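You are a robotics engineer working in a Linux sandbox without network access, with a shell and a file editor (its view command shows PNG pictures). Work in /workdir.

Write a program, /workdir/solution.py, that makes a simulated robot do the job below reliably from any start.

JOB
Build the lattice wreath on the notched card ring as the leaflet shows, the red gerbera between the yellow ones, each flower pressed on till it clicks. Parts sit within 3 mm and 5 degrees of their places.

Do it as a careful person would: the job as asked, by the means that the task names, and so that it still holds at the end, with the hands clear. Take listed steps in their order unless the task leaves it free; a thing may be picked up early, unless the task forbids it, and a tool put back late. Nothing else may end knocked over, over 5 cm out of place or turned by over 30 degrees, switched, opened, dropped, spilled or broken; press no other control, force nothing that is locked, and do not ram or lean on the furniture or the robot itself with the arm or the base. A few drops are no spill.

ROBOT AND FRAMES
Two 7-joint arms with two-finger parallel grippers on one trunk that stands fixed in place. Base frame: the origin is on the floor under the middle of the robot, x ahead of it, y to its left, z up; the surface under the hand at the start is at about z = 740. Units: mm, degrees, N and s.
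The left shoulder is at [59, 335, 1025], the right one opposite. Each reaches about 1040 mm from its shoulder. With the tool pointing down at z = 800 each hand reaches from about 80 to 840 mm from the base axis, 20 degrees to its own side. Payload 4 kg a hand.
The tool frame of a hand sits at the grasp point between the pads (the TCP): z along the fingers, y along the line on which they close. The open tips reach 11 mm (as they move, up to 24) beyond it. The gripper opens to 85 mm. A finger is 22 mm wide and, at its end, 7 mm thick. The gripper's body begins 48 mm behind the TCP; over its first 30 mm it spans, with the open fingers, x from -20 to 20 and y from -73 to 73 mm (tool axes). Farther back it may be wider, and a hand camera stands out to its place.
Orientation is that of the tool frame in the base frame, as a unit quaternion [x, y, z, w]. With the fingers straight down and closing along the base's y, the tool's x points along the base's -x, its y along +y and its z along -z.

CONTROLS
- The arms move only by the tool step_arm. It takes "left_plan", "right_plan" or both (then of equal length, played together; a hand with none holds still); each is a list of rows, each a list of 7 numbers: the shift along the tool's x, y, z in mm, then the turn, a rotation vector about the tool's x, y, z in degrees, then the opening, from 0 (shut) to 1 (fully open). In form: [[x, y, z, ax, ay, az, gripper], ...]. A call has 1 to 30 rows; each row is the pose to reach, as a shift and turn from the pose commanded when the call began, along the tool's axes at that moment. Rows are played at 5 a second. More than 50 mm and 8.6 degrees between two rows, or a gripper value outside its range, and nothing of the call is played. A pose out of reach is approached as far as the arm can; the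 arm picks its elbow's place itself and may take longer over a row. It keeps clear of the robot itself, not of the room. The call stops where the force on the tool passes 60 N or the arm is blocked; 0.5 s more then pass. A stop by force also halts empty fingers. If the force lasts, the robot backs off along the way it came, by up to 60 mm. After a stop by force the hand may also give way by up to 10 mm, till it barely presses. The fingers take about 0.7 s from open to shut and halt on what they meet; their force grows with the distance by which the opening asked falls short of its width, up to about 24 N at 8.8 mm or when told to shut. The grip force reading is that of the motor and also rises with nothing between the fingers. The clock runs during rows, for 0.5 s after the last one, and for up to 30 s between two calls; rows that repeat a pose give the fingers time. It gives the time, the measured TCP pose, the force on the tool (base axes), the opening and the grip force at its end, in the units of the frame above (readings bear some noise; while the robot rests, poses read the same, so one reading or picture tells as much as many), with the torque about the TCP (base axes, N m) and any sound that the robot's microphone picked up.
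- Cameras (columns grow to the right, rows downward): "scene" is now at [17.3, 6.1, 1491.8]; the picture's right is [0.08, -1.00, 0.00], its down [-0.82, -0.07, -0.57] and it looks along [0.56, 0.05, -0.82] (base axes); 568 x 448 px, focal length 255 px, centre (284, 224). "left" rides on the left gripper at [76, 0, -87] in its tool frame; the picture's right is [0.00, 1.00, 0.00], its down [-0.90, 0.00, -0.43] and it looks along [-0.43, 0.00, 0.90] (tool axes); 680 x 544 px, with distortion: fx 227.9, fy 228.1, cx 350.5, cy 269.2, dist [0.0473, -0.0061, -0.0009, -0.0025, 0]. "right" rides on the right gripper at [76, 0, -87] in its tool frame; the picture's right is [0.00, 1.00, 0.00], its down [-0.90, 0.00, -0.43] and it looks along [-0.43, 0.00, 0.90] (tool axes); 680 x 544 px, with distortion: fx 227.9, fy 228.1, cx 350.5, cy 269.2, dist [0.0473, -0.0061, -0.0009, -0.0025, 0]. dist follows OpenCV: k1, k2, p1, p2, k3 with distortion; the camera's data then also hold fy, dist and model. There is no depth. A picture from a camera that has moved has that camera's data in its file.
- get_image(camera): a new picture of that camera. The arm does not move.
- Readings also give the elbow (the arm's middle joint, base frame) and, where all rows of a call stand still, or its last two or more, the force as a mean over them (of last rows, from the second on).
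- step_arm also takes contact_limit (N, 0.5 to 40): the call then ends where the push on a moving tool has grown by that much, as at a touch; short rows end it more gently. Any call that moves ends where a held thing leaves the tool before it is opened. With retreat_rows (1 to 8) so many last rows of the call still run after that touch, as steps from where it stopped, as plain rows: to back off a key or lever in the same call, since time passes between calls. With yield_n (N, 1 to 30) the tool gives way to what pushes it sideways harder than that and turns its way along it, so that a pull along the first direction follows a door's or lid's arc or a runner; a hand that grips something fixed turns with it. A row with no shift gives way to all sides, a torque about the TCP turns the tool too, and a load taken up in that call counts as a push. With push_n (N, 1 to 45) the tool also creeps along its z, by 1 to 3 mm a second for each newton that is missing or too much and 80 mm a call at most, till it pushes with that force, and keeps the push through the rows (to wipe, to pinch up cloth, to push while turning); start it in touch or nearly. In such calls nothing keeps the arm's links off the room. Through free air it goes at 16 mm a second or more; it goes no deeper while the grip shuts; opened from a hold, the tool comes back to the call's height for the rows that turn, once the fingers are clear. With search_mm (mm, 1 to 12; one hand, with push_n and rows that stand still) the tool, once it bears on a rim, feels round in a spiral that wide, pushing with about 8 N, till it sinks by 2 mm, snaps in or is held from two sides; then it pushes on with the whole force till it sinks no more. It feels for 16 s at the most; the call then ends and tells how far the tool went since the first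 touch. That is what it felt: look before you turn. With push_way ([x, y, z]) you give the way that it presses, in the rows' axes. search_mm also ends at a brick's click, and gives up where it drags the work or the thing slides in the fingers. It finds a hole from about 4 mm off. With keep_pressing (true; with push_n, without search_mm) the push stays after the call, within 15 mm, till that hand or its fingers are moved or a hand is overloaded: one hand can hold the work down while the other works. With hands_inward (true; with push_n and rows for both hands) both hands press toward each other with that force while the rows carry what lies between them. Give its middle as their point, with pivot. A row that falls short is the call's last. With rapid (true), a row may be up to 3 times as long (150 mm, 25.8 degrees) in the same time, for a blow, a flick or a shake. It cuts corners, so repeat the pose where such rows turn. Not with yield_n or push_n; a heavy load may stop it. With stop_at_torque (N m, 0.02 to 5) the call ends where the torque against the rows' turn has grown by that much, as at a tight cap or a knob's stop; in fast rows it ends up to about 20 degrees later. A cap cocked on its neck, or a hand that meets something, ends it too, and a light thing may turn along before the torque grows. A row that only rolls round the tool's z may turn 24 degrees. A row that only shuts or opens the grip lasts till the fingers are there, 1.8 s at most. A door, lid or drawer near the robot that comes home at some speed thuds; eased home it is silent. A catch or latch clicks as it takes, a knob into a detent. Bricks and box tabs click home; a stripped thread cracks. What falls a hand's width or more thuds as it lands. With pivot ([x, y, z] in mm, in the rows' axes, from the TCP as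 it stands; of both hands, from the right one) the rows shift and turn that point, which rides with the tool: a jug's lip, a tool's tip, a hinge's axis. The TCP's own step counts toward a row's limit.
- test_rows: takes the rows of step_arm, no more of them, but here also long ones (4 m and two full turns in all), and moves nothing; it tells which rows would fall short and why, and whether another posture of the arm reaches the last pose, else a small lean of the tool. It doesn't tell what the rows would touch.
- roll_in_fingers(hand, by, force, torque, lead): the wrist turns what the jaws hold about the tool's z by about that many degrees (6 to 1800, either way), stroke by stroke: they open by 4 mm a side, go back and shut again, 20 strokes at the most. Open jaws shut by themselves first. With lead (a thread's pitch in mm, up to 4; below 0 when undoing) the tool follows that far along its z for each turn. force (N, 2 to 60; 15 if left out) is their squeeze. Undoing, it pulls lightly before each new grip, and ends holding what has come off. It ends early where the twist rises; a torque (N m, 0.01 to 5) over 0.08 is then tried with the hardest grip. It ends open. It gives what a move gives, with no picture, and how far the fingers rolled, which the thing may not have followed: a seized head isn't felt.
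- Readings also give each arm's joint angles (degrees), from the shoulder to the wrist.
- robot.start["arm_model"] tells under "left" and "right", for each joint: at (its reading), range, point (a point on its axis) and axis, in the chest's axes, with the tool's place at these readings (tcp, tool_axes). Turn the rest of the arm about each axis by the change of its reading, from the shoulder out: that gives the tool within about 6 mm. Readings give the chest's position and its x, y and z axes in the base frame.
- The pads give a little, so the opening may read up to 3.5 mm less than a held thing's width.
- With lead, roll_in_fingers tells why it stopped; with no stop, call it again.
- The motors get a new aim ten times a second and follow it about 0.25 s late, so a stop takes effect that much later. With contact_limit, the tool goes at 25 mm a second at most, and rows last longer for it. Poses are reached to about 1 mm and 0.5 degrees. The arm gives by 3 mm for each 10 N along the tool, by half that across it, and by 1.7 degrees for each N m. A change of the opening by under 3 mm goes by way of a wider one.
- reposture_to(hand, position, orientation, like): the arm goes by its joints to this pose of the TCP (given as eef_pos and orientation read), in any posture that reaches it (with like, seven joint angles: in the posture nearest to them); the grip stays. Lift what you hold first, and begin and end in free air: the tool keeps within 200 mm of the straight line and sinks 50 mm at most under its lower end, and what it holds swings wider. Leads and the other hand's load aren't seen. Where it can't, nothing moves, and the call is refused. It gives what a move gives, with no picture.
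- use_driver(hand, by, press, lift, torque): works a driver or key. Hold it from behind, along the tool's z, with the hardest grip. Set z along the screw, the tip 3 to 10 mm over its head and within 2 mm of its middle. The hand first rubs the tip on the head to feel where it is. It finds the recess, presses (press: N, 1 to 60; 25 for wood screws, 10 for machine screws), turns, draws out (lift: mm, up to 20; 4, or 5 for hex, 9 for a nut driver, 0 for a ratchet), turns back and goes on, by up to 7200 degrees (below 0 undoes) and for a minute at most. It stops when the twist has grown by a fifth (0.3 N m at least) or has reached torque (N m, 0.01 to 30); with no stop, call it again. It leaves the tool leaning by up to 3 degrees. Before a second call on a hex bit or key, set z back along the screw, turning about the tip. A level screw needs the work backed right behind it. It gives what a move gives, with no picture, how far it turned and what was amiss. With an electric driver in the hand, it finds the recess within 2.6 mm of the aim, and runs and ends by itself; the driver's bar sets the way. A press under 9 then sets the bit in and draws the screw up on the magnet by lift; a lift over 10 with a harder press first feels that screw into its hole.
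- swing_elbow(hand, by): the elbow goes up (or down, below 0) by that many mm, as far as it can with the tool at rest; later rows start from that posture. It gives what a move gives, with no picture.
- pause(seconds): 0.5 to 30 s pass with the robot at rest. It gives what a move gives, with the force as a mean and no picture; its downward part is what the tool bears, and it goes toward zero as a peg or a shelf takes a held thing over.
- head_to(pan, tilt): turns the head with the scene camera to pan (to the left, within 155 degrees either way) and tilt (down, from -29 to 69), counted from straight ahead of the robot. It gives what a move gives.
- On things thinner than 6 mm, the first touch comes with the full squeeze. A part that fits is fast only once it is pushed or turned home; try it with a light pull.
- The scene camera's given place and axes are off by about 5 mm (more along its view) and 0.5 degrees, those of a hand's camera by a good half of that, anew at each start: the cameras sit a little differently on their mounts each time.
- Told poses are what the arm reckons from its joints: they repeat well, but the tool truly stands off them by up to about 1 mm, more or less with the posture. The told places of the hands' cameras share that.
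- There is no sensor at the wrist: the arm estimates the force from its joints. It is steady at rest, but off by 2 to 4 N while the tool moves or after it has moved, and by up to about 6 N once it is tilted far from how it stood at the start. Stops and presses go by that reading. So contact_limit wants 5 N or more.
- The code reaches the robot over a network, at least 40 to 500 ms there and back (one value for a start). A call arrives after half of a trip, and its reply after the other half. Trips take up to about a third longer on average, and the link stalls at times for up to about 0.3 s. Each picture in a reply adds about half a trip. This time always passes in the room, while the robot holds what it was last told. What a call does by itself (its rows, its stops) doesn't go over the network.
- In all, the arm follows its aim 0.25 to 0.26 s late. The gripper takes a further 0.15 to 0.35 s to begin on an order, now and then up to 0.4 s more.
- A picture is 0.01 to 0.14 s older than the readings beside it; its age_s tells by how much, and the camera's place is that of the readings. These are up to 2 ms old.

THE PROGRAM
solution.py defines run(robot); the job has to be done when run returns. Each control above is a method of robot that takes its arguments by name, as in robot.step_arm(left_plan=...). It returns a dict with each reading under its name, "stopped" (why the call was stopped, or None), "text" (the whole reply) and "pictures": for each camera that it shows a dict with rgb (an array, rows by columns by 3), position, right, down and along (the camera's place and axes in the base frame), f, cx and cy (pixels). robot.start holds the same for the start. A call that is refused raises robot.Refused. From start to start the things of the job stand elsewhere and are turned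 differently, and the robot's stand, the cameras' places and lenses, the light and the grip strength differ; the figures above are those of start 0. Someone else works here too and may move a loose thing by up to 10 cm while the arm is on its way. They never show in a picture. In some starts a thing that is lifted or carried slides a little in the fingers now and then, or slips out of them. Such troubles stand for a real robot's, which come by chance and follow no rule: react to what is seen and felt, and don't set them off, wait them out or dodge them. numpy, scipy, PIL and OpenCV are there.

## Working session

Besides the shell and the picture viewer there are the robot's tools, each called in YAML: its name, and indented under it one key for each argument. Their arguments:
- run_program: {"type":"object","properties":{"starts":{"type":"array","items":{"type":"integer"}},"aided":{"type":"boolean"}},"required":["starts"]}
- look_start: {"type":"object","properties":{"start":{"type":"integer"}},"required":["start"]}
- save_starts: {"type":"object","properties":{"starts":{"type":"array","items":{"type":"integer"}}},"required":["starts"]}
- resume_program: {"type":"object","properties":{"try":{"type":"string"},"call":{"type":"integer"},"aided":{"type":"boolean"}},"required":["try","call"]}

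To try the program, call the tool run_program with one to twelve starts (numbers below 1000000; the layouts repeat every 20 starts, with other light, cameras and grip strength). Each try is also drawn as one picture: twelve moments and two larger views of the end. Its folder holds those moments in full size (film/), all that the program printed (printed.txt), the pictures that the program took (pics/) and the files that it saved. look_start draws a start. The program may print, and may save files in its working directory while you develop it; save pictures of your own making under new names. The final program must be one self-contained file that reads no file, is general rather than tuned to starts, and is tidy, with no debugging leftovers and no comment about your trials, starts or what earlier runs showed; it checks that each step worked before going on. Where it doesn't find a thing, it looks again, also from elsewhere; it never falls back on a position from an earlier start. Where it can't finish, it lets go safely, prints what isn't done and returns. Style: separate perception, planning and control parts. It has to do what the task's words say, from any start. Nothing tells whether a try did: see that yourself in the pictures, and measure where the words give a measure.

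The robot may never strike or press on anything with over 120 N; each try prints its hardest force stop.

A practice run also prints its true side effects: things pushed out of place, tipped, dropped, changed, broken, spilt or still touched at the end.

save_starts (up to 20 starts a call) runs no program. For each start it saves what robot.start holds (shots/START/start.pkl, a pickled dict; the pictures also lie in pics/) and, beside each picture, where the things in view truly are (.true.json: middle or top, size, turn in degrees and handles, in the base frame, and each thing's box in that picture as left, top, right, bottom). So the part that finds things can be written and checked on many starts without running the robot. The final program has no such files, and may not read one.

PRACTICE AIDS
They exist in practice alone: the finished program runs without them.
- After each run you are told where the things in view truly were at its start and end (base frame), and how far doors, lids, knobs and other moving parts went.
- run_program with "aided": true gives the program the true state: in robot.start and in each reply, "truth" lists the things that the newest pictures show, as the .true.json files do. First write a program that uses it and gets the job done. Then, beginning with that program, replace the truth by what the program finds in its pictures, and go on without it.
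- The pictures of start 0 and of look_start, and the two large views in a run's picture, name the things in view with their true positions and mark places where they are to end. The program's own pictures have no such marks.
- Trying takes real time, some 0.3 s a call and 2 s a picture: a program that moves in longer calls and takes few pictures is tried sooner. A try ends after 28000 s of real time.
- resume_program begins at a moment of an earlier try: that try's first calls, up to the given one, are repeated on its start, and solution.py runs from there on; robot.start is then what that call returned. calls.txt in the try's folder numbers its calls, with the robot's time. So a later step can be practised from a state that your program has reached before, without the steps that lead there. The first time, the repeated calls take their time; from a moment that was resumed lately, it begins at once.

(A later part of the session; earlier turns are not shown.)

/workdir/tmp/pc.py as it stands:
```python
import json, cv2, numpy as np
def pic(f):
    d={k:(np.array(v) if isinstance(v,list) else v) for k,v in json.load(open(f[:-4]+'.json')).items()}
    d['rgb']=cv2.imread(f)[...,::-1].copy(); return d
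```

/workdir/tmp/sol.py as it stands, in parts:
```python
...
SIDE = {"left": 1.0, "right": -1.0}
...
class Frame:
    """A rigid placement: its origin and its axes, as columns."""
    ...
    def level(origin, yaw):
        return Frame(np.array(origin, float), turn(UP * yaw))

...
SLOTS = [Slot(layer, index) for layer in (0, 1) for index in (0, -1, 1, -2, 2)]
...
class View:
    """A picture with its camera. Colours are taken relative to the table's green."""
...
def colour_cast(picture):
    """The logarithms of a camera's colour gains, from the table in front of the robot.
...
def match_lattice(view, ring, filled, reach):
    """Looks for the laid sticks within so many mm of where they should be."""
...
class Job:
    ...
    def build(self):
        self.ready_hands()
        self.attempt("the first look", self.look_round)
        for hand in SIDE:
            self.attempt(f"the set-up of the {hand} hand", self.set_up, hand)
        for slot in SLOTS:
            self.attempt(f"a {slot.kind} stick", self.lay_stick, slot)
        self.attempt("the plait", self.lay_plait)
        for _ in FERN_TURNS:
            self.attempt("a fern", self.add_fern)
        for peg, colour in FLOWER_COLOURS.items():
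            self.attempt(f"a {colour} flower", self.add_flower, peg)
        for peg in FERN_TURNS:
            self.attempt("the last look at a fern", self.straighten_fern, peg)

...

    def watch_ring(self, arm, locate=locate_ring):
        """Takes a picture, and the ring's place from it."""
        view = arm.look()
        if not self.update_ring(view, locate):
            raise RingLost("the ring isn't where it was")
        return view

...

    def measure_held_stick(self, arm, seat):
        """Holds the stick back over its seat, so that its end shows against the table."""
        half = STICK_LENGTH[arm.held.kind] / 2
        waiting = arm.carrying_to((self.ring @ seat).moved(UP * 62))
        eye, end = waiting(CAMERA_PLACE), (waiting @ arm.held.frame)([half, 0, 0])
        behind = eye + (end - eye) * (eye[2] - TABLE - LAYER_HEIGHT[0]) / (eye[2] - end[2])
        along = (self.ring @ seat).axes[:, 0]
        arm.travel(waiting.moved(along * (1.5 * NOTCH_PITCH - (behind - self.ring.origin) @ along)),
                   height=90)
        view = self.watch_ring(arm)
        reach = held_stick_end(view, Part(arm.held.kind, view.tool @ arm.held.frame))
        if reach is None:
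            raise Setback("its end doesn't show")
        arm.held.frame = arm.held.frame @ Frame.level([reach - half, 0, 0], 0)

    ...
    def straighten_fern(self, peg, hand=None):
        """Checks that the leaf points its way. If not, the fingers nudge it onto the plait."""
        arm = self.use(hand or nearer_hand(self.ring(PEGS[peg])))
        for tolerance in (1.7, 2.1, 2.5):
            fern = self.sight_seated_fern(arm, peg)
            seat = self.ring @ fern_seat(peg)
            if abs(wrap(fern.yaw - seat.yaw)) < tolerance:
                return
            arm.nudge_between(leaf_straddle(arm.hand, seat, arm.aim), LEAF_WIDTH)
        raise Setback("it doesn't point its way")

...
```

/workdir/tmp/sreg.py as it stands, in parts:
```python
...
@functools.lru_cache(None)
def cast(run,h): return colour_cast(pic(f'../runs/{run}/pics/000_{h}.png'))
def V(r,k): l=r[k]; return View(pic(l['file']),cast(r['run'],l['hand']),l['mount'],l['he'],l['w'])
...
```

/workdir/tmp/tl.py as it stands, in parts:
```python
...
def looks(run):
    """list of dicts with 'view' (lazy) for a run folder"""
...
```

run_program:
  starts: [2035,1008,1034,1011,1026,1005,2032,2038]
  aided: true

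```text
start 2035: the program ran to its end; ended at 909 s after 552 calls; force stops 0; side effects: none; picture: runs/039_start2035/film.png
truly, at the start (base frame, mm): notched card ring middle [497.0, 50.0, 766.0], turned -90.0 degrees; long lattice stick middle [464.0, -156.0, 757.0], turned 0.0 degrees; long lattice stick middle [464.0, -183.0, 757.0], turned 0.0 degrees; long lattice stick middle [464.0, -210.0, 757.0], turned 0.0 degrees; short lattice stick middle [680.0, -222.0, 743.0], turned -104.0 degrees; short lattice stick middle [463.0, -345.0, 757.0], turned 0.0 degrees; long lattice stick middle [464.0, -237.0, 757.0], turned 0.0 degrees; long lattice stick middle [464.0, -264.0, 757.0], turned 0.0 degrees; long lattice stick middle [464.0, -291.0, 757.0], turned 0.0 degrees; short lattice stick middle [463.0, -372.0, 757.0], turned 0.0 degrees; short lattice stick middle [618.0, -462.0, 743.0], turned 11.0 degrees; bronze plait middle [507.0, 393.0, 747.0], turned -97.0 degrees; fern sprig middle [711.0, 149.0, 744.0], turned -60.0 degrees; fern sprig middle [714.0, -94.0, 747.0], turned 118.0 degrees; fern sprig middle [734.0, -233.0, 744.0], turned 8.0 degrees; fern sprig middle [722.0, -364.0, 744.0], turned -94.0 degrees
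truly, at the end (base frame, mm): notched card ring middle [500.0, 54.0, 766.0], turned -88.0 degrees; long lattice stick middle [500.0, 92.0, 755.0], turned 2.0 degrees; long lattice stick middle [462.0, 52.0, 748.0], turned 92.0 degrees; long lattice stick middle [500.0, 54.0, 755.0], turned 2.0 degrees; short lattice stick middle [576.0, 57.0, 748.0], turned -88.0 degrees; short lattice stick middle [424.0, 51.0, 748.0], turned 92.0 degrees; long lattice stick middle [538.0, 55.0, 748.0], turned -88.0 degrees; long lattice stick middle [500.0, 54.0, 748.0], turned 92.0 degrees; long lattice stick middle [501.0, 16.0, 755.0], turned 2.0 degrees; short lattice stick middle [502.0, -22.0, 755.0], turned 2.0 degrees; short lattice stick middle [498.0, 130.0, 755.0], turned 2.0 degrees; bronze plait middle [500.0, 54.0, 767.0], turned -88.0 degrees; fern sprig middle [483.0, 183.0, 778.0], turned 18.0 degrees; fern sprig middle [477.0, -73.0, 778.0], turned 180.0 degrees; fern sprig middle [626.0, 86.0, 778.0], turned 94.0 degrees; fern sprig middle [371.0, 25.0, 778.0], turned -105.0 degrees

start 1008: the program ran to its end; ended at 790 s after 454 calls; force stops 0; side effects: none; picture: runs/039_start1008/film.png
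truly, at the start (base frame, mm): notched card ring middle [427.0, 84.0, 766.0], turned -89.0 degrees; long lattice stick middle [427.0, -114.0, 757.0], turned 1.0 degrees; long lattice stick middle [428.0, -141.0, 757.0], turned 1.0 degrees; long lattice stick middle [428.0, -168.0, 757.0], turned 1.0 degrees; short lattice stick middle [657.0, -226.0, 746.0], turned -95.0 degrees; short lattice stick middle [431.0, -303.0, 757.0], turned 1.0 degrees; long lattice stick middle [429.0, -195.0, 757.0], turned 1.0 degrees; long lattice stick middle [429.0, -222.0, 757.0], turned 1.0 degrees; long lattice stick middle [430.0, -249.0, 757.0], turned 1.0 degrees; short lattice stick middle [432.0, -330.0, 757.0], turned 1.0 degrees; short lattice stick middle [449.0, -454.0, 746.0], turned 62.0 degrees; bronze plait middle [436.0, 448.0, 747.0], turned -94.0 degrees; fern sprig middle [679.0, 86.0, 744.0], turned -86.0 degrees; fern sprig middle [674.0, -223.0, 751.0], turned -25.0 degrees; fern sprig middle [673.0, -121.0, 745.0], turned 13.0 degrees; fern sprig middle [434.0, -455.0, 752.0], turned -160.0 degrees
truly, at the end (base frame, mm): notched card ring middle [422.0, 80.0, 766.0], turned -87.0 degrees; long lattice stick middle [422.0, 80.0, 748.0], turned 93.0 degrees; long lattice stick middle [460.0, 82.0, 748.0], turned 93.0 degrees; long lattice stick middle [384.0, 78.0, 748.0], turned 93.0 degrees; short lattice stick middle [346.0, 77.0, 748.0], turned -87.0 degrees; short lattice stick middle [498.0, 84.0, 748.0], turned 93.0 degrees; long lattice stick middle [421.0, 80.0, 755.0], turned 3.0 degrees; long lattice stick middle [423.0, 42.0, 755.0], turned 3.0 degrees; long lattice stick middle [419.0, 118.0, 755.0], turned 3.0 degrees; short lattice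 stick middle [425.0, 4.0, 755.0], turned 3.0 degrees; short lattice stick middle [417.0, 156.0, 755.0], turned -177.0 degrees; bronze plait middle [422.0, 79.0, 767.0], turned -87.0 degrees; fern sprig middle [292.0, 86.0, 778.0], turned -103.0 degrees; fern sprig middle [546.0, 114.0, 778.0], turned 95.0 degrees; fern sprig middle [402.0, 208.0, 778.0], turned 19.0 degrees; fern sprig middle [401.0, -48.0, 778.0], turned -179.0 degrees

start 1034: the program ran to its end; ended at 866 s after 528 calls; force stops 0; side effects: none; picture: runs/039_start1034/film.png
truly, at the start (base frame, mm): notched card ring middle [382.0, 146.0, 766.0], turned -89.0 degrees; long lattice stick middle [376.0, -38.0, 757.0], turned 4.0 degrees; long lattice stick middle [378.0, -65.0, 757.0], turned 4.0 degrees; long lattice stick middle [380.0, -92.0, 757.0], turned 4.0 degrees; short lattice stick middle [387.0, -199.0, 757.0], turned 4.0 degrees; short lattice stick middle [636.0, -139.0, 743.0], turned 106.0 degrees; long lattice stick middle [381.0, -119.0, 757.0], turned 4.0 degrees; long lattice stick middle [383.0, -146.0, 757.0], turned 4.0 degrees; long lattice stick middle [385.0, -172.0, 757.0], turned 4.0 degrees; short lattice stick middle [390.0, -253.0, 757.0], turned 4.0 degrees; short lattice stick middle [344.0, -377.0, 743.0], turned -161.0 degrees; bronze plait middle [401.0, 482.0, 747.0], turned -89.0 degrees; fern sprig middle [667.0, 302.0, 744.0], turned 87.0 degrees; fern sprig middle [601.0, 86.0, 744.0], turned -72.0 degrees; fern sprig middle [638.0, -59.0, 749.0], turned -16.0 degrees; fern sprig middle [557.0, -290.0, 744.0], turned -86.0 degrees
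truly, at the end (base frame, mm): notched card ring middle [377.0, 151.0, 766.0], turned -87.0 degrees; long lattice stick middle [379.0, 113.0, 755.0], turned 3.0 degrees; long lattice stick middle [376.0, 189.0, 755.0], turned 3.0 degrees; long lattice stick middle [377.0, 151.0, 748.0], turned 93.0 degrees; short lattice stick middle [453.0, 155.0, 748.0], turned 93.0 degrees; short lattice stick middle [381.0, 76.0, 755.0], turned -177.0 degrees; long lattice stick middle [415.0, 153.0, 748.0], turned 93.0 degrees; long lattice stick middle [339.0, 150.0, 748.0], turned 93.0 degrees; long lattice stick middle [377.0, 151.0, 755.0], turned 3.0 degrees; short lattice stick middle [301.0, 148.0, 748.0], turned 93.0 degrees; short lattice stick middle [374.0, 227.0, 755.0], turned 3.0 degrees; bronze plait middle [377.0, 152.0, 767.0], turned -87.0 degrees; fern sprig middle [247.0, 158.0, 778.0], turned -104.0 degrees; fern sprig middle [502.0, 185.0, 778.0], turned 95.0 degrees; fern sprig middle [356.0, 24.0, 778.0], turned -179.0 degrees; fern sprig middle [357.0, 280.0, 778.0], turned 19.0 degrees

start 1011: the program ran to its end; ended at 652 s after 424 calls; force stops 0; side effects: none; picture: runs/039_start1011/film.png
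truly, at the start (base frame, mm): notched card ring middle [397.0, 0.0, 766.0], turned -90.0 degrees; long lattice stick middle [394.0, -185.0, 757.0], turned 6.0 degrees; long lattice stick middle [397.0, -212.0, 757.0], turned 6.0 degrees; long lattice stick middle [400.0, -239.0, 757.0], turned 6.0 degrees; short lattice stick middle [411.0, -346.0, 757.0], turned 6.0 degrees; short lattice stick middle [608.0, -167.0, 748.0], turned -102.0 degrees; long lattice stick middle [402.0, -266.0, 757.0], turned 6.0 degrees; long lattice stick middle [405.0, -292.0, 757.0], turned 6.0 degrees; long lattice stick middle [408.0, -319.0, 757.0], turned 6.0 degrees; short lattice stick middle [382.0, -531.0, 743.0], turned 7.0 degrees; short lattice stick middle [419.0, -427.0, 757.0], turned 6.0 degrees; bronze plait middle [393.0, 334.0, 747.0], turned -91.0 degrees; fern sprig middle [609.0, 107.0, 744.0], turned -91.0 degrees; fern sprig middle [629.0, -101.0, 744.0], turned -85.0 degrees; fern sprig middle [677.0, -322.0, 744.0], turned 24.0 degrees; fern sprig middle [645.0, -415.0, 744.0], turned -14.0 degrees
truly, at the end (base frame, mm): notched card ring middle [395.0, -5.0, 766.0], turned -88.0 degrees; long lattice stick middle [396.0, -5.0, 748.0], turned 92.0 degrees; long lattice stick middle [433.0, -4.0, 748.0], turned 92.0 degrees; long lattice stick middle [357.0, -6.0, 748.0], turned 92.0 degrees; short lattice stick middle [471.0, -3.0, 748.0], turned 92.0 degrees; short lattice stick middle [319.0, -7.0, 748.0], turned -88.0 degrees; long lattice stick middle [395.0, -5.0, 755.0], turned 2.0 degrees; long lattice stick middle [396.0, -42.0, 755.0], turned 2.0 degrees; long lattice stick middle [394.0, 33.0, 755.0], turned 2.0 degrees; short lattice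 stick middle [393.0, 71.0, 755.0], turned 2.0 degrees; short lattice stick middle [397.0, -81.0, 755.0], turned 2.0 degrees; bronze plait middle [395.0, -5.0, 767.0], turned -88.0 degrees; fern sprig middle [265.0, 4.0, 778.0], turned -105.0 degrees; fern sprig middle [378.0, 124.0, 778.0], turned 18.0 degrees; fern sprig middle [521.0, 27.0, 778.0], turned 94.0 degrees; fern sprig middle [372.0, -133.0, 778.0], turned -180.0 degrees

start 1026: the program ran to its end; ended at 709 s after 437 calls; force stops 0; side effects: none; picture: runs/039_start1026/film.png
truly, at the start (base frame, mm): notched card ring middle [397.0, 0.0, 766.0], turned -90.0 degrees; long lattice stick middle [388.0, -193.0, 757.0], turned 0.0 degrees; long lattice stick middle [388.0, -220.0, 757.0], turned 0.0 degrees; long lattice stick middle [388.0, -247.0, 757.0], turned 0.0 degrees; short lattice stick middle [405.0, -538.0, 743.0], turned 11.0 degrees; short lattice stick middle [388.0, -382.0, 757.0], turned 0.0 degrees; long lattice stick middle [388.0, -274.0, 757.0], turned 0.0 degrees; long lattice stick middle [388.0, -301.0, 757.0], turned 0.0 degrees; long lattice stick middle [388.0, -328.0, 757.0], turned 0.0 degrees; short lattice stick middle [388.0, -409.0, 757.0], turned 0.0 degrees; short lattice stick middle [619.0, -387.0, 743.0], turned 83.0 degrees; bronze plait middle [401.0, 337.0, 747.0], turned -90.0 degrees; fern sprig middle [611.0, 197.0, 744.0], turned 98.0 degrees; fern sprig middle [697.0, -319.0, 744.0], turned 45.0 degrees; fern sprig middle [572.0, -209.0, 744.0], turned -40.0 degrees; fern sprig middle [599.0, -338.0, 744.0], turned -101.0 degrees
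truly, at the end (base frame, mm): notched card ring middle [391.0, 4.0, 766.0], turned -89.0 degrees; long lattice stick middle [391.0, 5.0, 748.0], turned 91.0 degrees; long lattice stick middle [429.0, 5.0, 748.0], turned 91.0 degrees; long lattice stick middle [353.0, 4.0, 748.0], turned 91.0 degrees; short lattice stick middle [390.0, 80.0, 755.0], turned -179.0 degrees; short lattice stick middle [316.0, 3.0, 748.0], turned 91.0 degrees; long lattice stick middle [390.0, 4.0, 755.0], turned -179.0 degrees; long lattice stick middle [391.0, -34.0, 755.0], turned 1.0 degrees; long lattice stick middle [391.0, 42.0, 755.0], turned 1.0 degrees; short lattice stick middle [393.0, -71.0, 755.0], turned 1.0 degrees; short lattice stick middle [467.0, 5.0, 748.0], turned 91.0 degrees; bronze plait middle [391.0, 4.0, 767.0], turned -89.0 degrees; fern sprig middle [517.0, 33.0, 778.0], turned 93.0 degrees; fern sprig middle [262.0, 17.0, 778.0], turned -106.0 degrees; fern sprig middle [376.0, 132.0, 778.0], turned 17.0 degrees; fern sprig middle [366.0, -123.0, 778.0], turned 179.0 degrees

start 1005: the program ran to its end; ended at 708 s after 425 calls; force stops 0; side effects: none; picture: runs/039_start1005/film.png
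truly, at the start (base frame, mm): notched card ring middle [434.0, 18.0, 766.0], turned -92.0 degrees; long lattice stick middle [441.0, -176.0, 757.0], turned -8.0 degrees; long lattice stick middle [437.0, -203.0, 757.0], turned -8.0 degrees; long lattice stick middle [433.0, -229.0, 757.0], turned -8.0 degrees; short lattice stick middle [419.0, -336.0, 757.0], turned -8.0 degrees; short lattice stick middle [415.0, -363.0, 757.0], turned -8.0 degrees; long lattice stick middle [430.0, -256.0, 757.0], turned -8.0 degrees; long lattice stick middle [426.0, -283.0, 757.0], turned -8.0 degrees; long lattice stick middle [423.0, -310.0, 757.0], turned -8.0 degrees; short lattice stick middle [649.0, -356.0, 747.0], turned 99.0 degrees; short lattice stick middle [383.0, -486.0, 746.0], turned 38.0 degrees; bronze plait middle [460.0, 378.0, 747.0], turned -91.0 degrees; fern sprig middle [653.0, 189.0, 744.0], turned -95.0 degrees; fern sprig middle [630.0, 8.0, 744.0], turned -84.0 degrees; fern sprig middle [735.0, -264.0, 744.0], turned -77.0 degrees; fern sprig middle [636.0, -343.0, 744.0], turned 177.0 degrees
truly, at the end (base frame, mm): notched card ring middle [431.0, 17.0, 766.0], turned -92.0 degrees; long lattice stick middle [430.0, 17.0, 748.0], turned 89.0 degrees; long lattice stick middle [469.0, 16.0, 748.0], turned 89.0 degrees; long lattice stick middle [392.0, 18.0, 748.0], turned 88.0 degrees; short lattice stick middle [506.0, 16.0, 748.0], turned 88.0 degrees; short lattice stick middle [354.0, 19.0, 748.0], turned 88.0 degrees; long lattice stick middle [430.0, 17.0, 755.0], turned -1.0 degrees; long lattice stick middle [429.0, -20.0, 755.0], turned -1.0 degrees; long lattice stick middle [431.0, 55.0, 755.0], turned -1.0 degrees; short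 lattice stick middle [428.0, -59.0, 755.0], turned 179.0 degrees; short lattice stick middle [432.0, 93.0, 755.0], turned 179.0 degrees; bronze plait middle [431.0, 17.0, 767.0], turned -92.0 degrees; fern sprig middle [400.0, -110.0, 778.0], turned 177.0 degrees; fern sprig middle [557.0, 41.0, 778.0], turned 91.0 degrees; fern sprig middle [420.0, 147.0, 778.0], turned 15.0 degrees; fern sprig middle [301.0, 34.0, 778.0], turned -107.0 degrees

start 2032: the program ran to its end; ended at 743 s after 378 calls; force stops 0; side effects: none; picture: runs/039_start2032/film.png
truly, at the start (base frame, mm): notched card ring middle [537.0, 44.0, 766.0], turned -89.0 degrees; long lattice stick middle [517.0, -143.0, 757.0], turned -1.0 degrees; long lattice stick middle [516.0, -170.0, 757.0], turned -1.0 degrees; long lattice stick middle [516.0, -197.0, 757.0], turned -1.0 degrees; short lattice stick middle [513.0, -305.0, 757.0], turned -1.0 degrees; short lattice stick middle [513.0, -332.0, 757.0], turned -1.0 degrees; long lattice stick middle [515.0, -224.0, 757.0], turned -1.0 degrees; long lattice stick middle [514.0, -251.0, 757.0], turned -1.0 degrees; long lattice stick middle [514.0, -278.0, 757.0], turned -1.0 degrees; short lattice stick middle [777.0, -225.0, 743.0], turned 49.0 degrees; short lattice stick middle [536.0, -471.0, 746.0], turned -77.0 degrees; bronze plait middle [553.0, 389.0, 747.0], turned -94.0 degrees; fern sprig middle [745.0, 171.0, 744.0], turned 91.0 degrees; fern sprig middle [728.0, 21.0, 744.0], turned -82.0 degrees; fern sprig middle [769.0, -195.0, 744.0], turned 32.0 degrees; fern sprig middle [717.0, -366.0, 744.0], turned 163.0 degrees
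truly, at the end (base frame, mm): notched card ring middle [539.0, 44.0, 766.0], turned -90.0 degrees; long lattice stick middle [539.0, 44.0, 748.0], turned -90.0 degrees; long lattice stick middle [577.0, 43.0, 748.0], turned -90.0 degrees; long lattice stick middle [501.0, 44.0, 748.0], turned 90.0 degrees; short lattice stick middle [615.0, 43.0, 748.0], turned -90.0 degrees; short lattice stick middle [463.0, 44.0, 748.0], turned 90.0 degrees; long lattice stick middle [540.0, 44.0, 755.0], turned 0.0 degrees; long lattice stick middle [539.0, 6.0, 755.0], turned 0.0 degrees; long lattice stick middle [539.0, 81.0, 755.0], turned 0.0 degrees; short lattice stick middle [777.0, -225.0, 743.0], turned 49.0 degrees; short lattice stick middle [540.0, -32.0, 755.0], turned 180.0 degrees; bronze plait middle [553.0, 389.0, 747.0], turned -94.0 degrees; fern sprig middle [745.0, 171.0, 744.0], turned 91.0 degrees; fern sprig middle [728.0, 21.0, 744.0], turned -82.0 degrees; fern sprig middle [769.0, -195.0, 744.0], turned 32.0 degrees; fern sprig middle [717.0, -366.0, 744.0], turned 163.0 degrees

start 2038: the program ran to its end; ended at 719 s after 414 calls; force stops 0; side effects: none; picture: runs/039_start2038/film.png
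truly, at the start (base frame, mm): notched card ring middle [497.0, 0.0, 766.0], turned -90.0 degrees; long lattice stick middle [474.0, -184.0, 757.0], turned -3.0 degrees; long lattice stick middle [473.0, -211.0, 757.0], turned -3.0 degrees; long lattice stick middle [471.0, -238.0, 757.0], turned -3.0 degrees; short lattice stick middle [466.0, -346.0, 757.0], turned -3.0 degrees; short lattice stick middle [772.0, -336.0, 747.0], turned 26.0 degrees; long lattice stick middle [470.0, -265.0, 757.0], turned -3.0 degrees; long lattice stick middle [469.0, -292.0, 757.0], turned -3.0 degrees; long lattice stick middle [467.0, -319.0, 757.0], turned -3.0 degrees; short lattice stick middle [488.0, -520.0, 743.0], turned 174.0 degrees; short lattice stick middle [462.0, -427.0, 757.0], turned -3.0 degrees; bronze plait middle [479.0, 351.0, 747.0], turned -92.0 degrees; fern sprig middle [705.0, 169.0, 744.0], turned -82.0 degrees; fern sprig middle [717.0, -20.0, 744.0], turned -66.0 degrees; fern sprig middle [716.0, -191.0, 744.0], turned -177.0 degrees; fern sprig middle [775.0, -326.0, 744.0], turned 80.0 degrees
truly, at the end (base frame, mm): notched card ring middle [495.0, -2.0, 766.0], turned -90.0 degrees; long lattice stick middle [494.0, -2.0, 748.0], turned 90.0 degrees; long lattice stick middle [532.0, -2.0, 748.0], turned 90.0 degrees; long lattice stick middle [456.0, -2.0, 748.0], turned 90.0 degrees; short lattice stick middle [570.0, -2.0, 748.0], turned 90.0 degrees; short lattice stick middle [495.0, -78.0, 755.0], turned -180.0 degrees; long lattice stick middle [495.0, -2.0, 755.0], turned 0.0 degrees; long lattice stick middle [495.0, -41.0, 755.0], turned 0.0 degrees; long lattice stick middle [494.0, 36.0, 755.0], turned 0.0 degrees; short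 lattice stick middle [418.0, -3.0, 748.0], turned -90.0 degrees; short lattice stick middle [494.0, 74.0, 755.0], turned 0.0 degrees; bronze plait middle [495.0, -3.0, 767.0], turned -90.0 degrees; fern sprig middle [365.0, 10.0, 778.0], turned -106.0 degrees; fern sprig middle [481.0, 127.0, 778.0], turned 16.0 degrees; fern sprig middle [468.0, -130.0, 778.0], turned 179.0 degrees; fern sprig middle [621.0, 26.0, 778.0], turned 93.0 degrees
```

```bash
cd /workdir; for d in runs/039_*; do echo == $d; grep -E "^Trouble|^Stopped|^The wreath" $d/printed.txt | sort | uniq -c; grep FOLLOW $d/printed.txt | awk '{printf "%s%s>%s%s ", substr($3,1,2),$4,substr($6,1,2),$7} END {print ""}'; done; grep -E "FOLLOW|Trouble|seen|ODD|swing" runs/039_start2032/printed.txt | tail -12 | cut -c1-260
```

```text
== runs/039_start1005
      1 The wreath is built.
lo263>lo264 lo264>lo264 lo264>lo264 sh226>sh226 sh226>sh226 lo263>lo264 lo264>lo264 lo263>lo264 sh226>sh226 sh225>sh226 
== runs/039_start1008
      1 The wreath is built.
lo267>lo264 lo264>lo264 lo265>lo264 sh225>sh226 sh226>sh226 sh225>sh226 lo264>lo264 lo264>lo264 lo264>lo264 sh226>sh226 sh227>sh228 sh227>sh228 
== runs/039_start1011
      1 The wreath is built.
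lo263>lo263 lo263>lo264 lo264>lo264 sh227>sh226 sh225>sh226 lo264>lo264 lo263>lo264 lo262>lo263 sh220>sh226 sh225>sh227 
== runs/039_start1026
      1 The wreath is built.
lo263>lo263 lo264>lo264 lo264>lo263 sh226>sh226 sh227>sh226 lo265>lo263 lo265>lo265 lo264>lo264 sh226>sh226 sh226>sh226 
== runs/039_start1034
      1 The wreath is built.
      1 Trouble with a fern: the fingers closed to 0 mm, not 16
lo265>lo264 lo265>lo264 lo264>lo264 sh226>sh225 sh226>sh226 lo265>lo264 sh226>sh226 lo263>lo264 lo265>lo264 sh226>sh227 sh225>sh226 
== runs/039_start2032
      1 Stopped: a short stick failed 12 times. Not done: sticks (1), plait (1), ferns (4), flowers (5).
      1 Trouble with a short stick: none is to be seen
     11 Trouble with a short stick: out of reach
lo264>lo263 lo264>lo265 lo264>lo264 sh226>sh227 sh226>sh226 lo264>lo264 lo264>lo264 lo264>lo264 sh225>sh226 
== runs/039_start2035
      1 The wreath is built.
      2 Trouble with a long stick: it doesn't lie in its notches
      1 Trouble with a long stick: none is to be seen
     12 Trouble with the last look at a fern: it doesn't show on its peg
      1 Trouble: GAVE UP the last look at a fern
st202>lo263 st204>lo264 st204>lo264 st201>st201 sh226>sh226 st188>sh227 st208>lo264 st209>lo264 st189>sh227 st204>sh228 sh219>lo265 sh216>sh226 
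== runs/039_start2038
      1 The wreath is built.
lo264>lo264 lo264>lo264 lo263>lo264 sh226>sh226 sh226>sh226 lo264>lo264 lo263>lo264 lo264>lo263 sh225>sh225 sh226>sh226 
  #357 seen right short [ 776.85 -225.61  745.42] yaw 48.7 tilt 0.0 L 224.7 true-est [ 0.15  0.61 -2.42] yaw 49.0 tilt 0
  #358 ODD {'right hand out of reach, approached as far as the arm can': 'row 1 (row 1: joint 4 at its end (1 is at the shoulder); short by 12.0 mm and 1.0 degrees)'}
  #359 swing {'hand': 'right', 'by': 150} [11.7, 72.4, 44.7, 2.3, -44.2, 95.9, -141.6] 323
  #360 ODD {'right hand out of reach, approached as far as the arm can': 'row 1 (row 1: joint 4 at its end (1 is at the shoulder); short by 35.0 mm and 3.0 degrees)'}
Trouble with a short stick: out of reach
  #363 swing {'hand': 'right', 'by': 150} [-19.3, 11.1, 10.9, 105.1, -2.2, 64.0, 121.2] 62
  #371 seen right short [ 776.81 -225.58  745.13] yaw 48.7 tilt 0.1 L 224.8 true-est [ 0.19  0.58 -2.13] yaw 49.0 tilt 0
  #372 ODD {'right hand out of reach, approached as far as the arm can': 'row 1 (row 1: joint 4 at its end (1 is at the shoulder); short by 12.0 mm and 1.0 degrees)'}
  #373 swing {'hand': 'right', 'by': 150} [11.8, 72.4, 41.5, 2.5, -41.0, 95.6, -141.4] 323
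  #374 ODD {'right hand out of reach, approached as far as the arm can': 'row 1 (row 1: joint 4 at its end (1 is at the shoulder); short by 34.0 mm and 3.0 degrees)'}
Trouble with a short stick: out of reach
  #377 swing {'hand': 'right', 'by': 150} [-23.6, 10.9, 5.5, 105.1, -1.1, 63.8, 119.5] 62
```

```bash
cd /workdir; grep -E "leaf off|Trouble|release (long|short)" runs/039_start2035/printed.txt | cut -c1-150 | uniq | head -42; cd tmp; cat > t75.py <<'E'
from tl import looks
from sol import *
from pc import pic
L=looks('039_start2035')
A=[l for l in L.values() if 'lay_stick' in l['where'] and 'measure_held_stick' not in l['where'] and 'watch_ring' in l['where']]
B=[l for l in L.values() if 'sight_seated_fern' in l['where']]
print([(l['n'],l['filled']) for l in A],[l['n'] for l in B])
bad=[a for a,b in zip(A,A[1:]) if a['filled']==b['filled']]
S=bad+B[-8:-1:1][:4]
ims=[]
for l in S:
    im=pic(l['file'])['rgb']; cv2.putText(im,str(l['n']),(5,20),0,0.7,(255,0,0),2); ims.append(im)
cv2.imwrite('o.png',np.vstack([np.hstack(ims[:3]),np.hstack(ims[3:6])])[...,::-1])
E
python3 t75.py
```

```text
  #52 release long in hand [-57.03   0.    19.36] w 6.8 off aim [ 0.28 -0.35  0.52] yaw 89.8 tilt 0.1 tw 135 q7 36.9 true-est [ 0.53 -0.04 -1.11] yaw 
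  #72 release long in hand [-56.85   0.    19.87] w 6.8 off aim [-0.06 -0.17  0.24] yaw -90.2 tilt 0.1 tw 304 q7 -105.2 true-est [0.11 0.6  1.16] yaw 
  #93 release long in hand [-57.23   0.    18.73] w 6.8 off aim [-0.2  -0.2  -0.17] yaw 90.2 tilt 0.2 tw 138 q7 32.4 true-est [ 0.39  0.03 -0.68] yaw 
  #117 release short in hand [-20.8    0.    19.32] w 6.8 off aim [ 0.79 -0.28  0.66] yaw 90.2 tilt 0.1 tw 128 q7 46.5 true-est [-0.06 -0.34 -2.32] ya
  #135 release short in hand [-20.62   0.    18.98] w 6.8 off aim [-0.29 -0.4  -0.17] yaw 90.0 tilt 0.2 tw 138 q7 35.0 true-est [ 0.2   0.18 -0.47] ya
  #153 release long in hand [-56.16   0.    19.87] w 6.8 off aim [-0.56 -0.39 -0.09] yaw 0.2 tilt 0.3 tw 218 q7 -31.7 true-est [0.31 0.15 0.53] yaw 0.
  #171 release long in hand [-56.8    0.    20.16] w 6.8 off aim [-0.19 -0.09 -0.37] yaw 0.5 tilt 0.4 tw 215 q7 -26.2 true-est [-0.24 -0.22  1.02] yaw
Trouble with a long stick: none is to be seen
  #239 release long in hand [-56.96   0.    19.17] w 6.8 off aim [-0.13  0.02 -0.18] yaw 0.2 tilt 0.1 tw 220 q7 -28.8 true-est [-0.01  0.33 -0.43] yaw
Trouble with a long stick: it doesn't lie in its notches
  #258 release long in hand [-25.75   0.    18.87] w 6.8 off aim [0. 0. 0.] yaw 0.6 tilt 0.5 tw 208 q7 -17.7 true-est [ 5.24  0.16 -1.26] yaw 1.0 tilt
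Trouble with a long stick: it doesn't lie in its notches
  #276 release long in hand [-56.66   0.    20.84] w 6.8 off aim [0. 0. 0.] yaw -0.1 tilt 0.3 tw 206 q7 -16.9 true-est [ 1.64  0.09 -1.98] yaw 0.0 til
  #293 release short in hand [-39.38   0.    18.98] w 6.8 off aim [ 0.79 -0.77  0.59] yaw 0.2 tilt 0.1 tw 213 q7 -39.1 true-est [-0.96 -0.14 -1.23] ya
  #311 release short in hand [-21.16   0.    19.15] w 6.8 off aim [ 0.41 -0.61  1.48] yaw 0.2 tilt 0.3 tw 225 q7 -46.9 true-est [-0.29  0.18 -3.3 ] ya
  #362 leaf off 0.5 match 0.84 seat yaw 16.7 true-est [ 0.87 -0.98 -0.5 ] yaw 16.0 tilt 0
  #380 leaf off -1.0 match 0.76 seat yaw 92.5 true-est [-0.55 -0.73 -0.5 ] yaw 93.0 tilt 0
  #397 leaf off -0.2 match 0.81 seat yaw 178.9 true-est [-0.04  0.35 -0.5 ] yaw 179.0 tilt 0
  #415 leaf off -0.2 match 0.77 seat yaw -105.5 true-est [-0.72 -0.11 -0.5 ] yaw -106.0 tilt 0
  #497 leaf off -1.0 match 0.71 seat yaw 93.8 true-est [ 0.5  -0.53 -0.5 ] yaw 94.0 tilt 0
  #500 leaf off -0.8 match 0.74 seat yaw -179.7 true-est [-0.21  0.35 -0.5 ] yaw 180.0 tilt 0
  #503 leaf off 0.2 match 0.78 seat yaw 18.3 true-est [ 1.2  -0.24 -0.5 ] yaw 18.0 tilt 0
  #505 leaf off 12.2 match 0.16 seat yaw -104.2 true-est [  0.85 -38.61  -0.5 ] yaw -105.0 tilt 0
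  #507 leaf off 3.2 match 0.26 seat yaw -104.2 true-est [  1.09 -38.29  -0.5 ] yaw -105.0 tilt 0
Trouble with the last look at a fern: it doesn't show on its peg
  #509 leaf off 2.8 match 0.17 seat yaw -104.2 true-est [  0.66 -38.59  -0.5 ] yaw -105.0 tilt 0
  #511 leaf off 2.0 match 0.20 seat yaw -104.2 true-est [  0.87 -38.31  -0.5 ] yaw -105.0 tilt 0
Trouble with the last look at a fern: it doesn't show on its peg
  #513 leaf off 2.5 match 0.17 seat yaw -104.2 true-est [  0.43 -38.53  -0.5 ] yaw -105.0 tilt 0
  #515 leaf off 0.8 match 0.19 seat yaw -104.2 true-est [  1.01 -38.34  -0.5 ] yaw -105.0 tilt 0
Trouble with the last look at a fern: it doesn't show on its peg
  #517 leaf off 2.5 match 0.17 seat yaw -104.2 true-est [  0.66 -38.58  -0.5 ] yaw -105.0 tilt 0
  #519 leaf off 3.2 match 0.23 seat yaw -104.2 true-est [  0.96 -38.39  -0.5 ] yaw -105.0 tilt 0
Trouble with the last look at a fern: it doesn't show on its peg
  #521 leaf off 12.0 match 0.16 seat yaw -104.2 true-est [  0.85 -38.42  -0.5 ] yaw -105.0 tilt 0
  #523 leaf off 1.5 match 0.19 seat yaw -104.2 true-est [  0.69 -38.64  -0.5 ] yaw -105.0 tilt 0
Trouble with the last look at a fern: it doesn't show on its peg
  #525 leaf off 11.8 match 0.16 seat yaw -104.2 true-est [  0.9  -38.46  -0.5 ] yaw -105.0 tilt 0
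  #527 leaf off 2.2 match 0.20 seat yaw -104.2 true-est [  1.09 -38.59  -0.5 ] yaw -105.0 tilt 0
Trouble with the last look at a fern: it doesn't show on its peg
  #529 leaf off 2.8 match 0.18 seat yaw -104.2 true-est [  1.08 -39.51  -0.5 ] yaw -105.0 tilt 0
  #531 leaf off 2.2 match 0.20 seat yaw -104.2 true-est [  0.8  -38.61  -0.5 ] yaw -105.0 tilt 0
[(56, 0), (76, 1), (97, 2), (121, 3), (139, 4), (157, 5), (175, 6), (243, 7), (262, 7), (280, 7), (297, 8), (315, 9)] [362, 380, 397, 415, 497, 500, 503, 505, 507, 509, 511, 513, 515, 517, 519, 521, 523, 525, 527, 529, 531, 533, 535, 537, 539, 541, 543, 545, 547, 549, 551]
```

View /workdir/tmp/o.png

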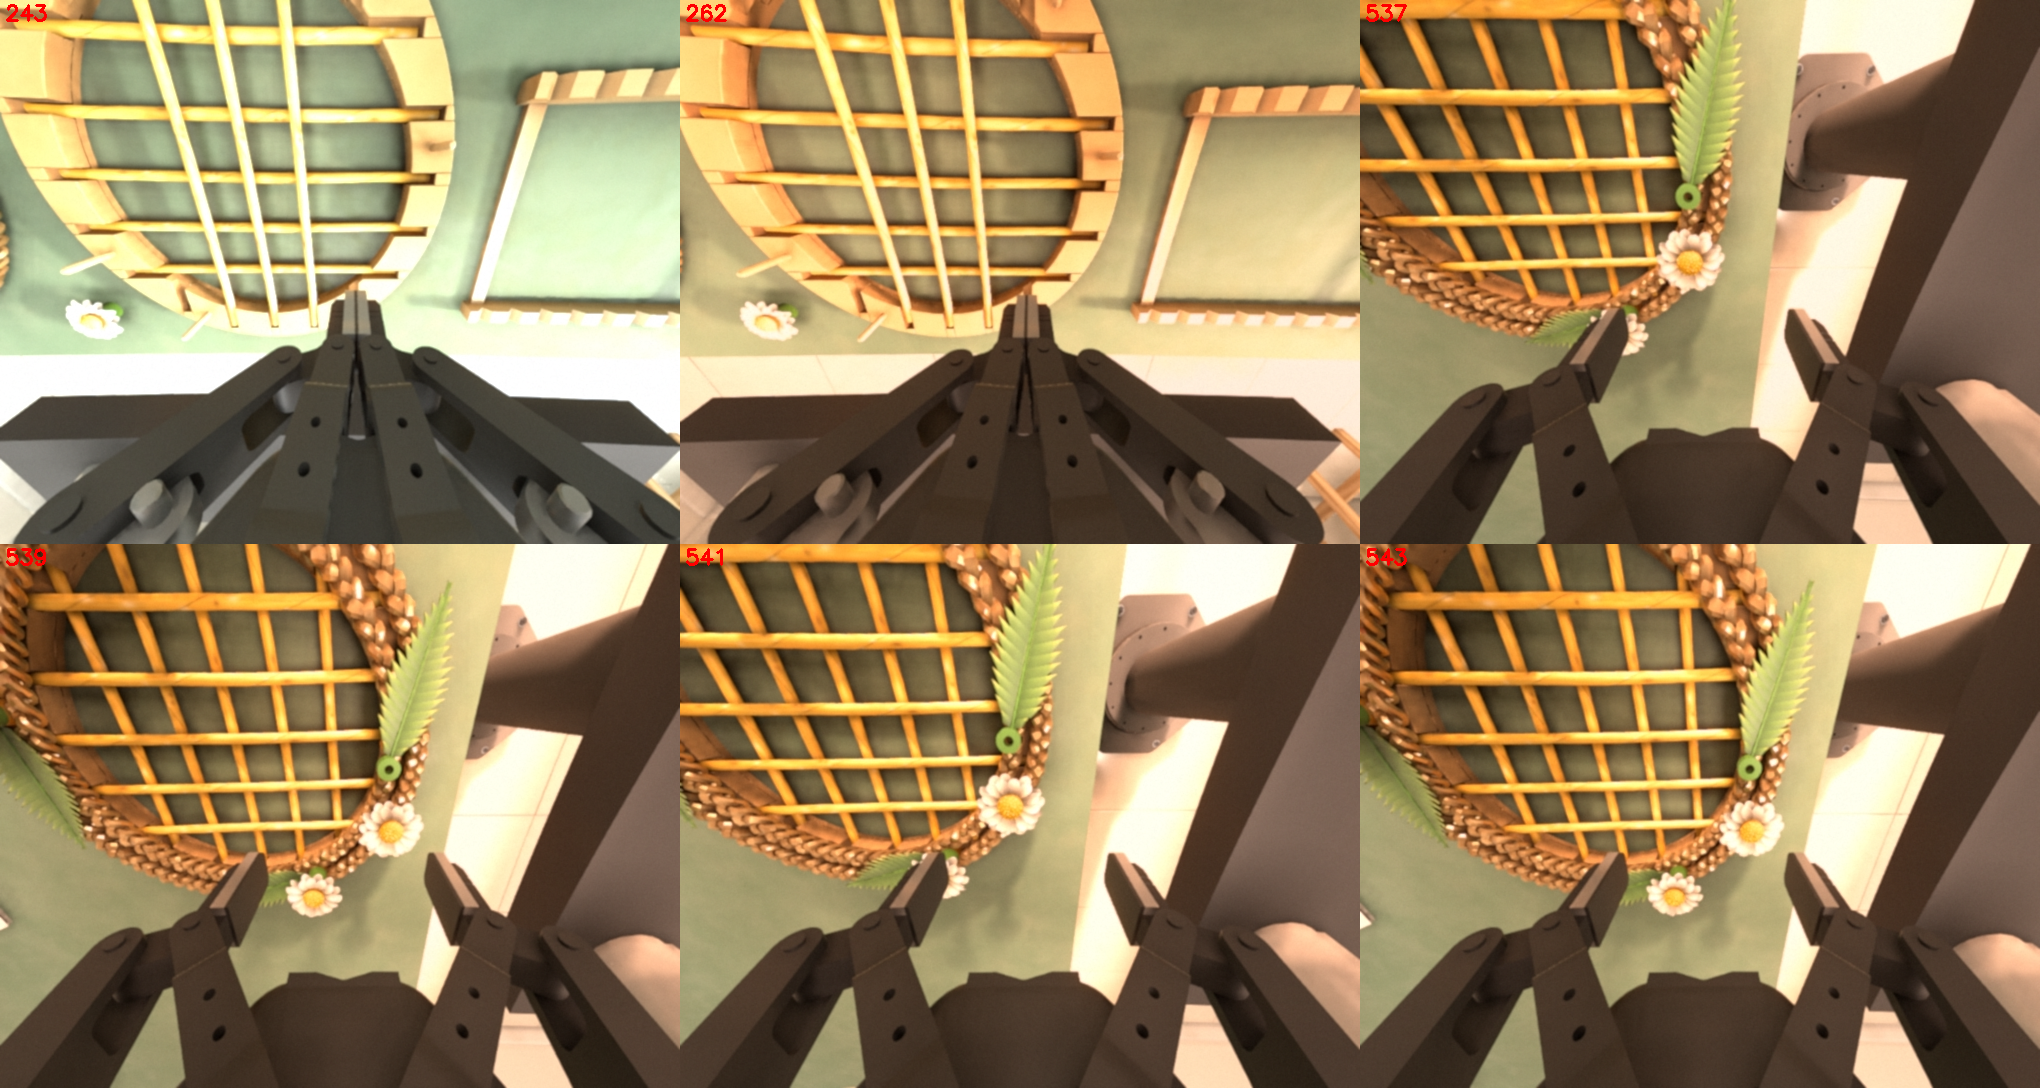

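```bash
cd /workdir/tmp; cat > t76.py <<'E'
from tl import looks
from sol import *
from pc import pic
np.set_printoptions(suppress=True,precision=1,linewidth=200)
run='039_start2035'
L=list(looks(run).values())
C={h:colour_cast(pic(f'../runs/{run}/pics/000_{h}.png')) for h in SIDE}
ims=[]
for l,m in zip(L,L[1:]):
    if not l['ring'] or not m['ring'] or l['n']<330: continue
    d=m['ring'][0]-l['ring'][0]
    if np.linalg.norm(d)>10 or 405<l['n']<430 and 'watch_ring' in l['where']:
        v=View(pic(l['file']),C[l['hand']],l['mount'],l['he'],l['w']); ring=Frame(*l['ring'])
        print(l['n'],l['hand'],l['where'],d)
        for a in (-1,0,1):
            row=[]
            for b in (-1,0,1):
                e=match_lattice(v,ring@Frame.level([38*a,38*b,0],0),SLOTS,3); row.append(f'{len(e.points)}/{e.expected}={len(e.points)-.4*e.expected:.0f}')
            print('  ',row)
        im=v.rgb.copy(); e=match_lattice(v,ring,SLOTS,3)
        for p in e.pixels: cv2.circle(im,tuple(p.round().astype(int)),2,(255,0,0),-1)
        cv2.putText(im,str(l['n']),(5,20),0,0.7,(255,0,0),2); ims+=[np.vstack([im,np.dstack([(v.woven*255).astype(np.uint8)]*3)])]
cv2.imwrite('o.png',np.hstack(ims[:3])[...,::-1])
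E
python3 t76.py
```

```text
409 right ['_tpop', 'push_onto_peg', 'watch_ring'] [  0.2 -37.8   0. ]
   ['144/317=17', '145/357=2', '134/293=17']
   ['171/306=49', '178/358=35', '151/299=31']
   ['151/276=41', '146/334=12', '136/320=8']
415 right ['straighten_fern', 'sight_seated_fern', 'watch_ring'] [0.2 0.1 0. ]
   ['129/302=8', '144/366=-2', '142/354=0']
   ['151/298=32', '174/370=26', '183/340=47']
   ['139/275=29', '159/343=22', '148/322=19']
429 left ['_tpop', 'push_onto_peg', 'watch_ring'] [-0.5 38.   0. ]
   ['116/216=30', '145/256=43', '163/272=54']
   ['141/287=26', '181/331=49', '206/344=68']
   ['134/332=1', '169/351=29', '185/330=53']
```

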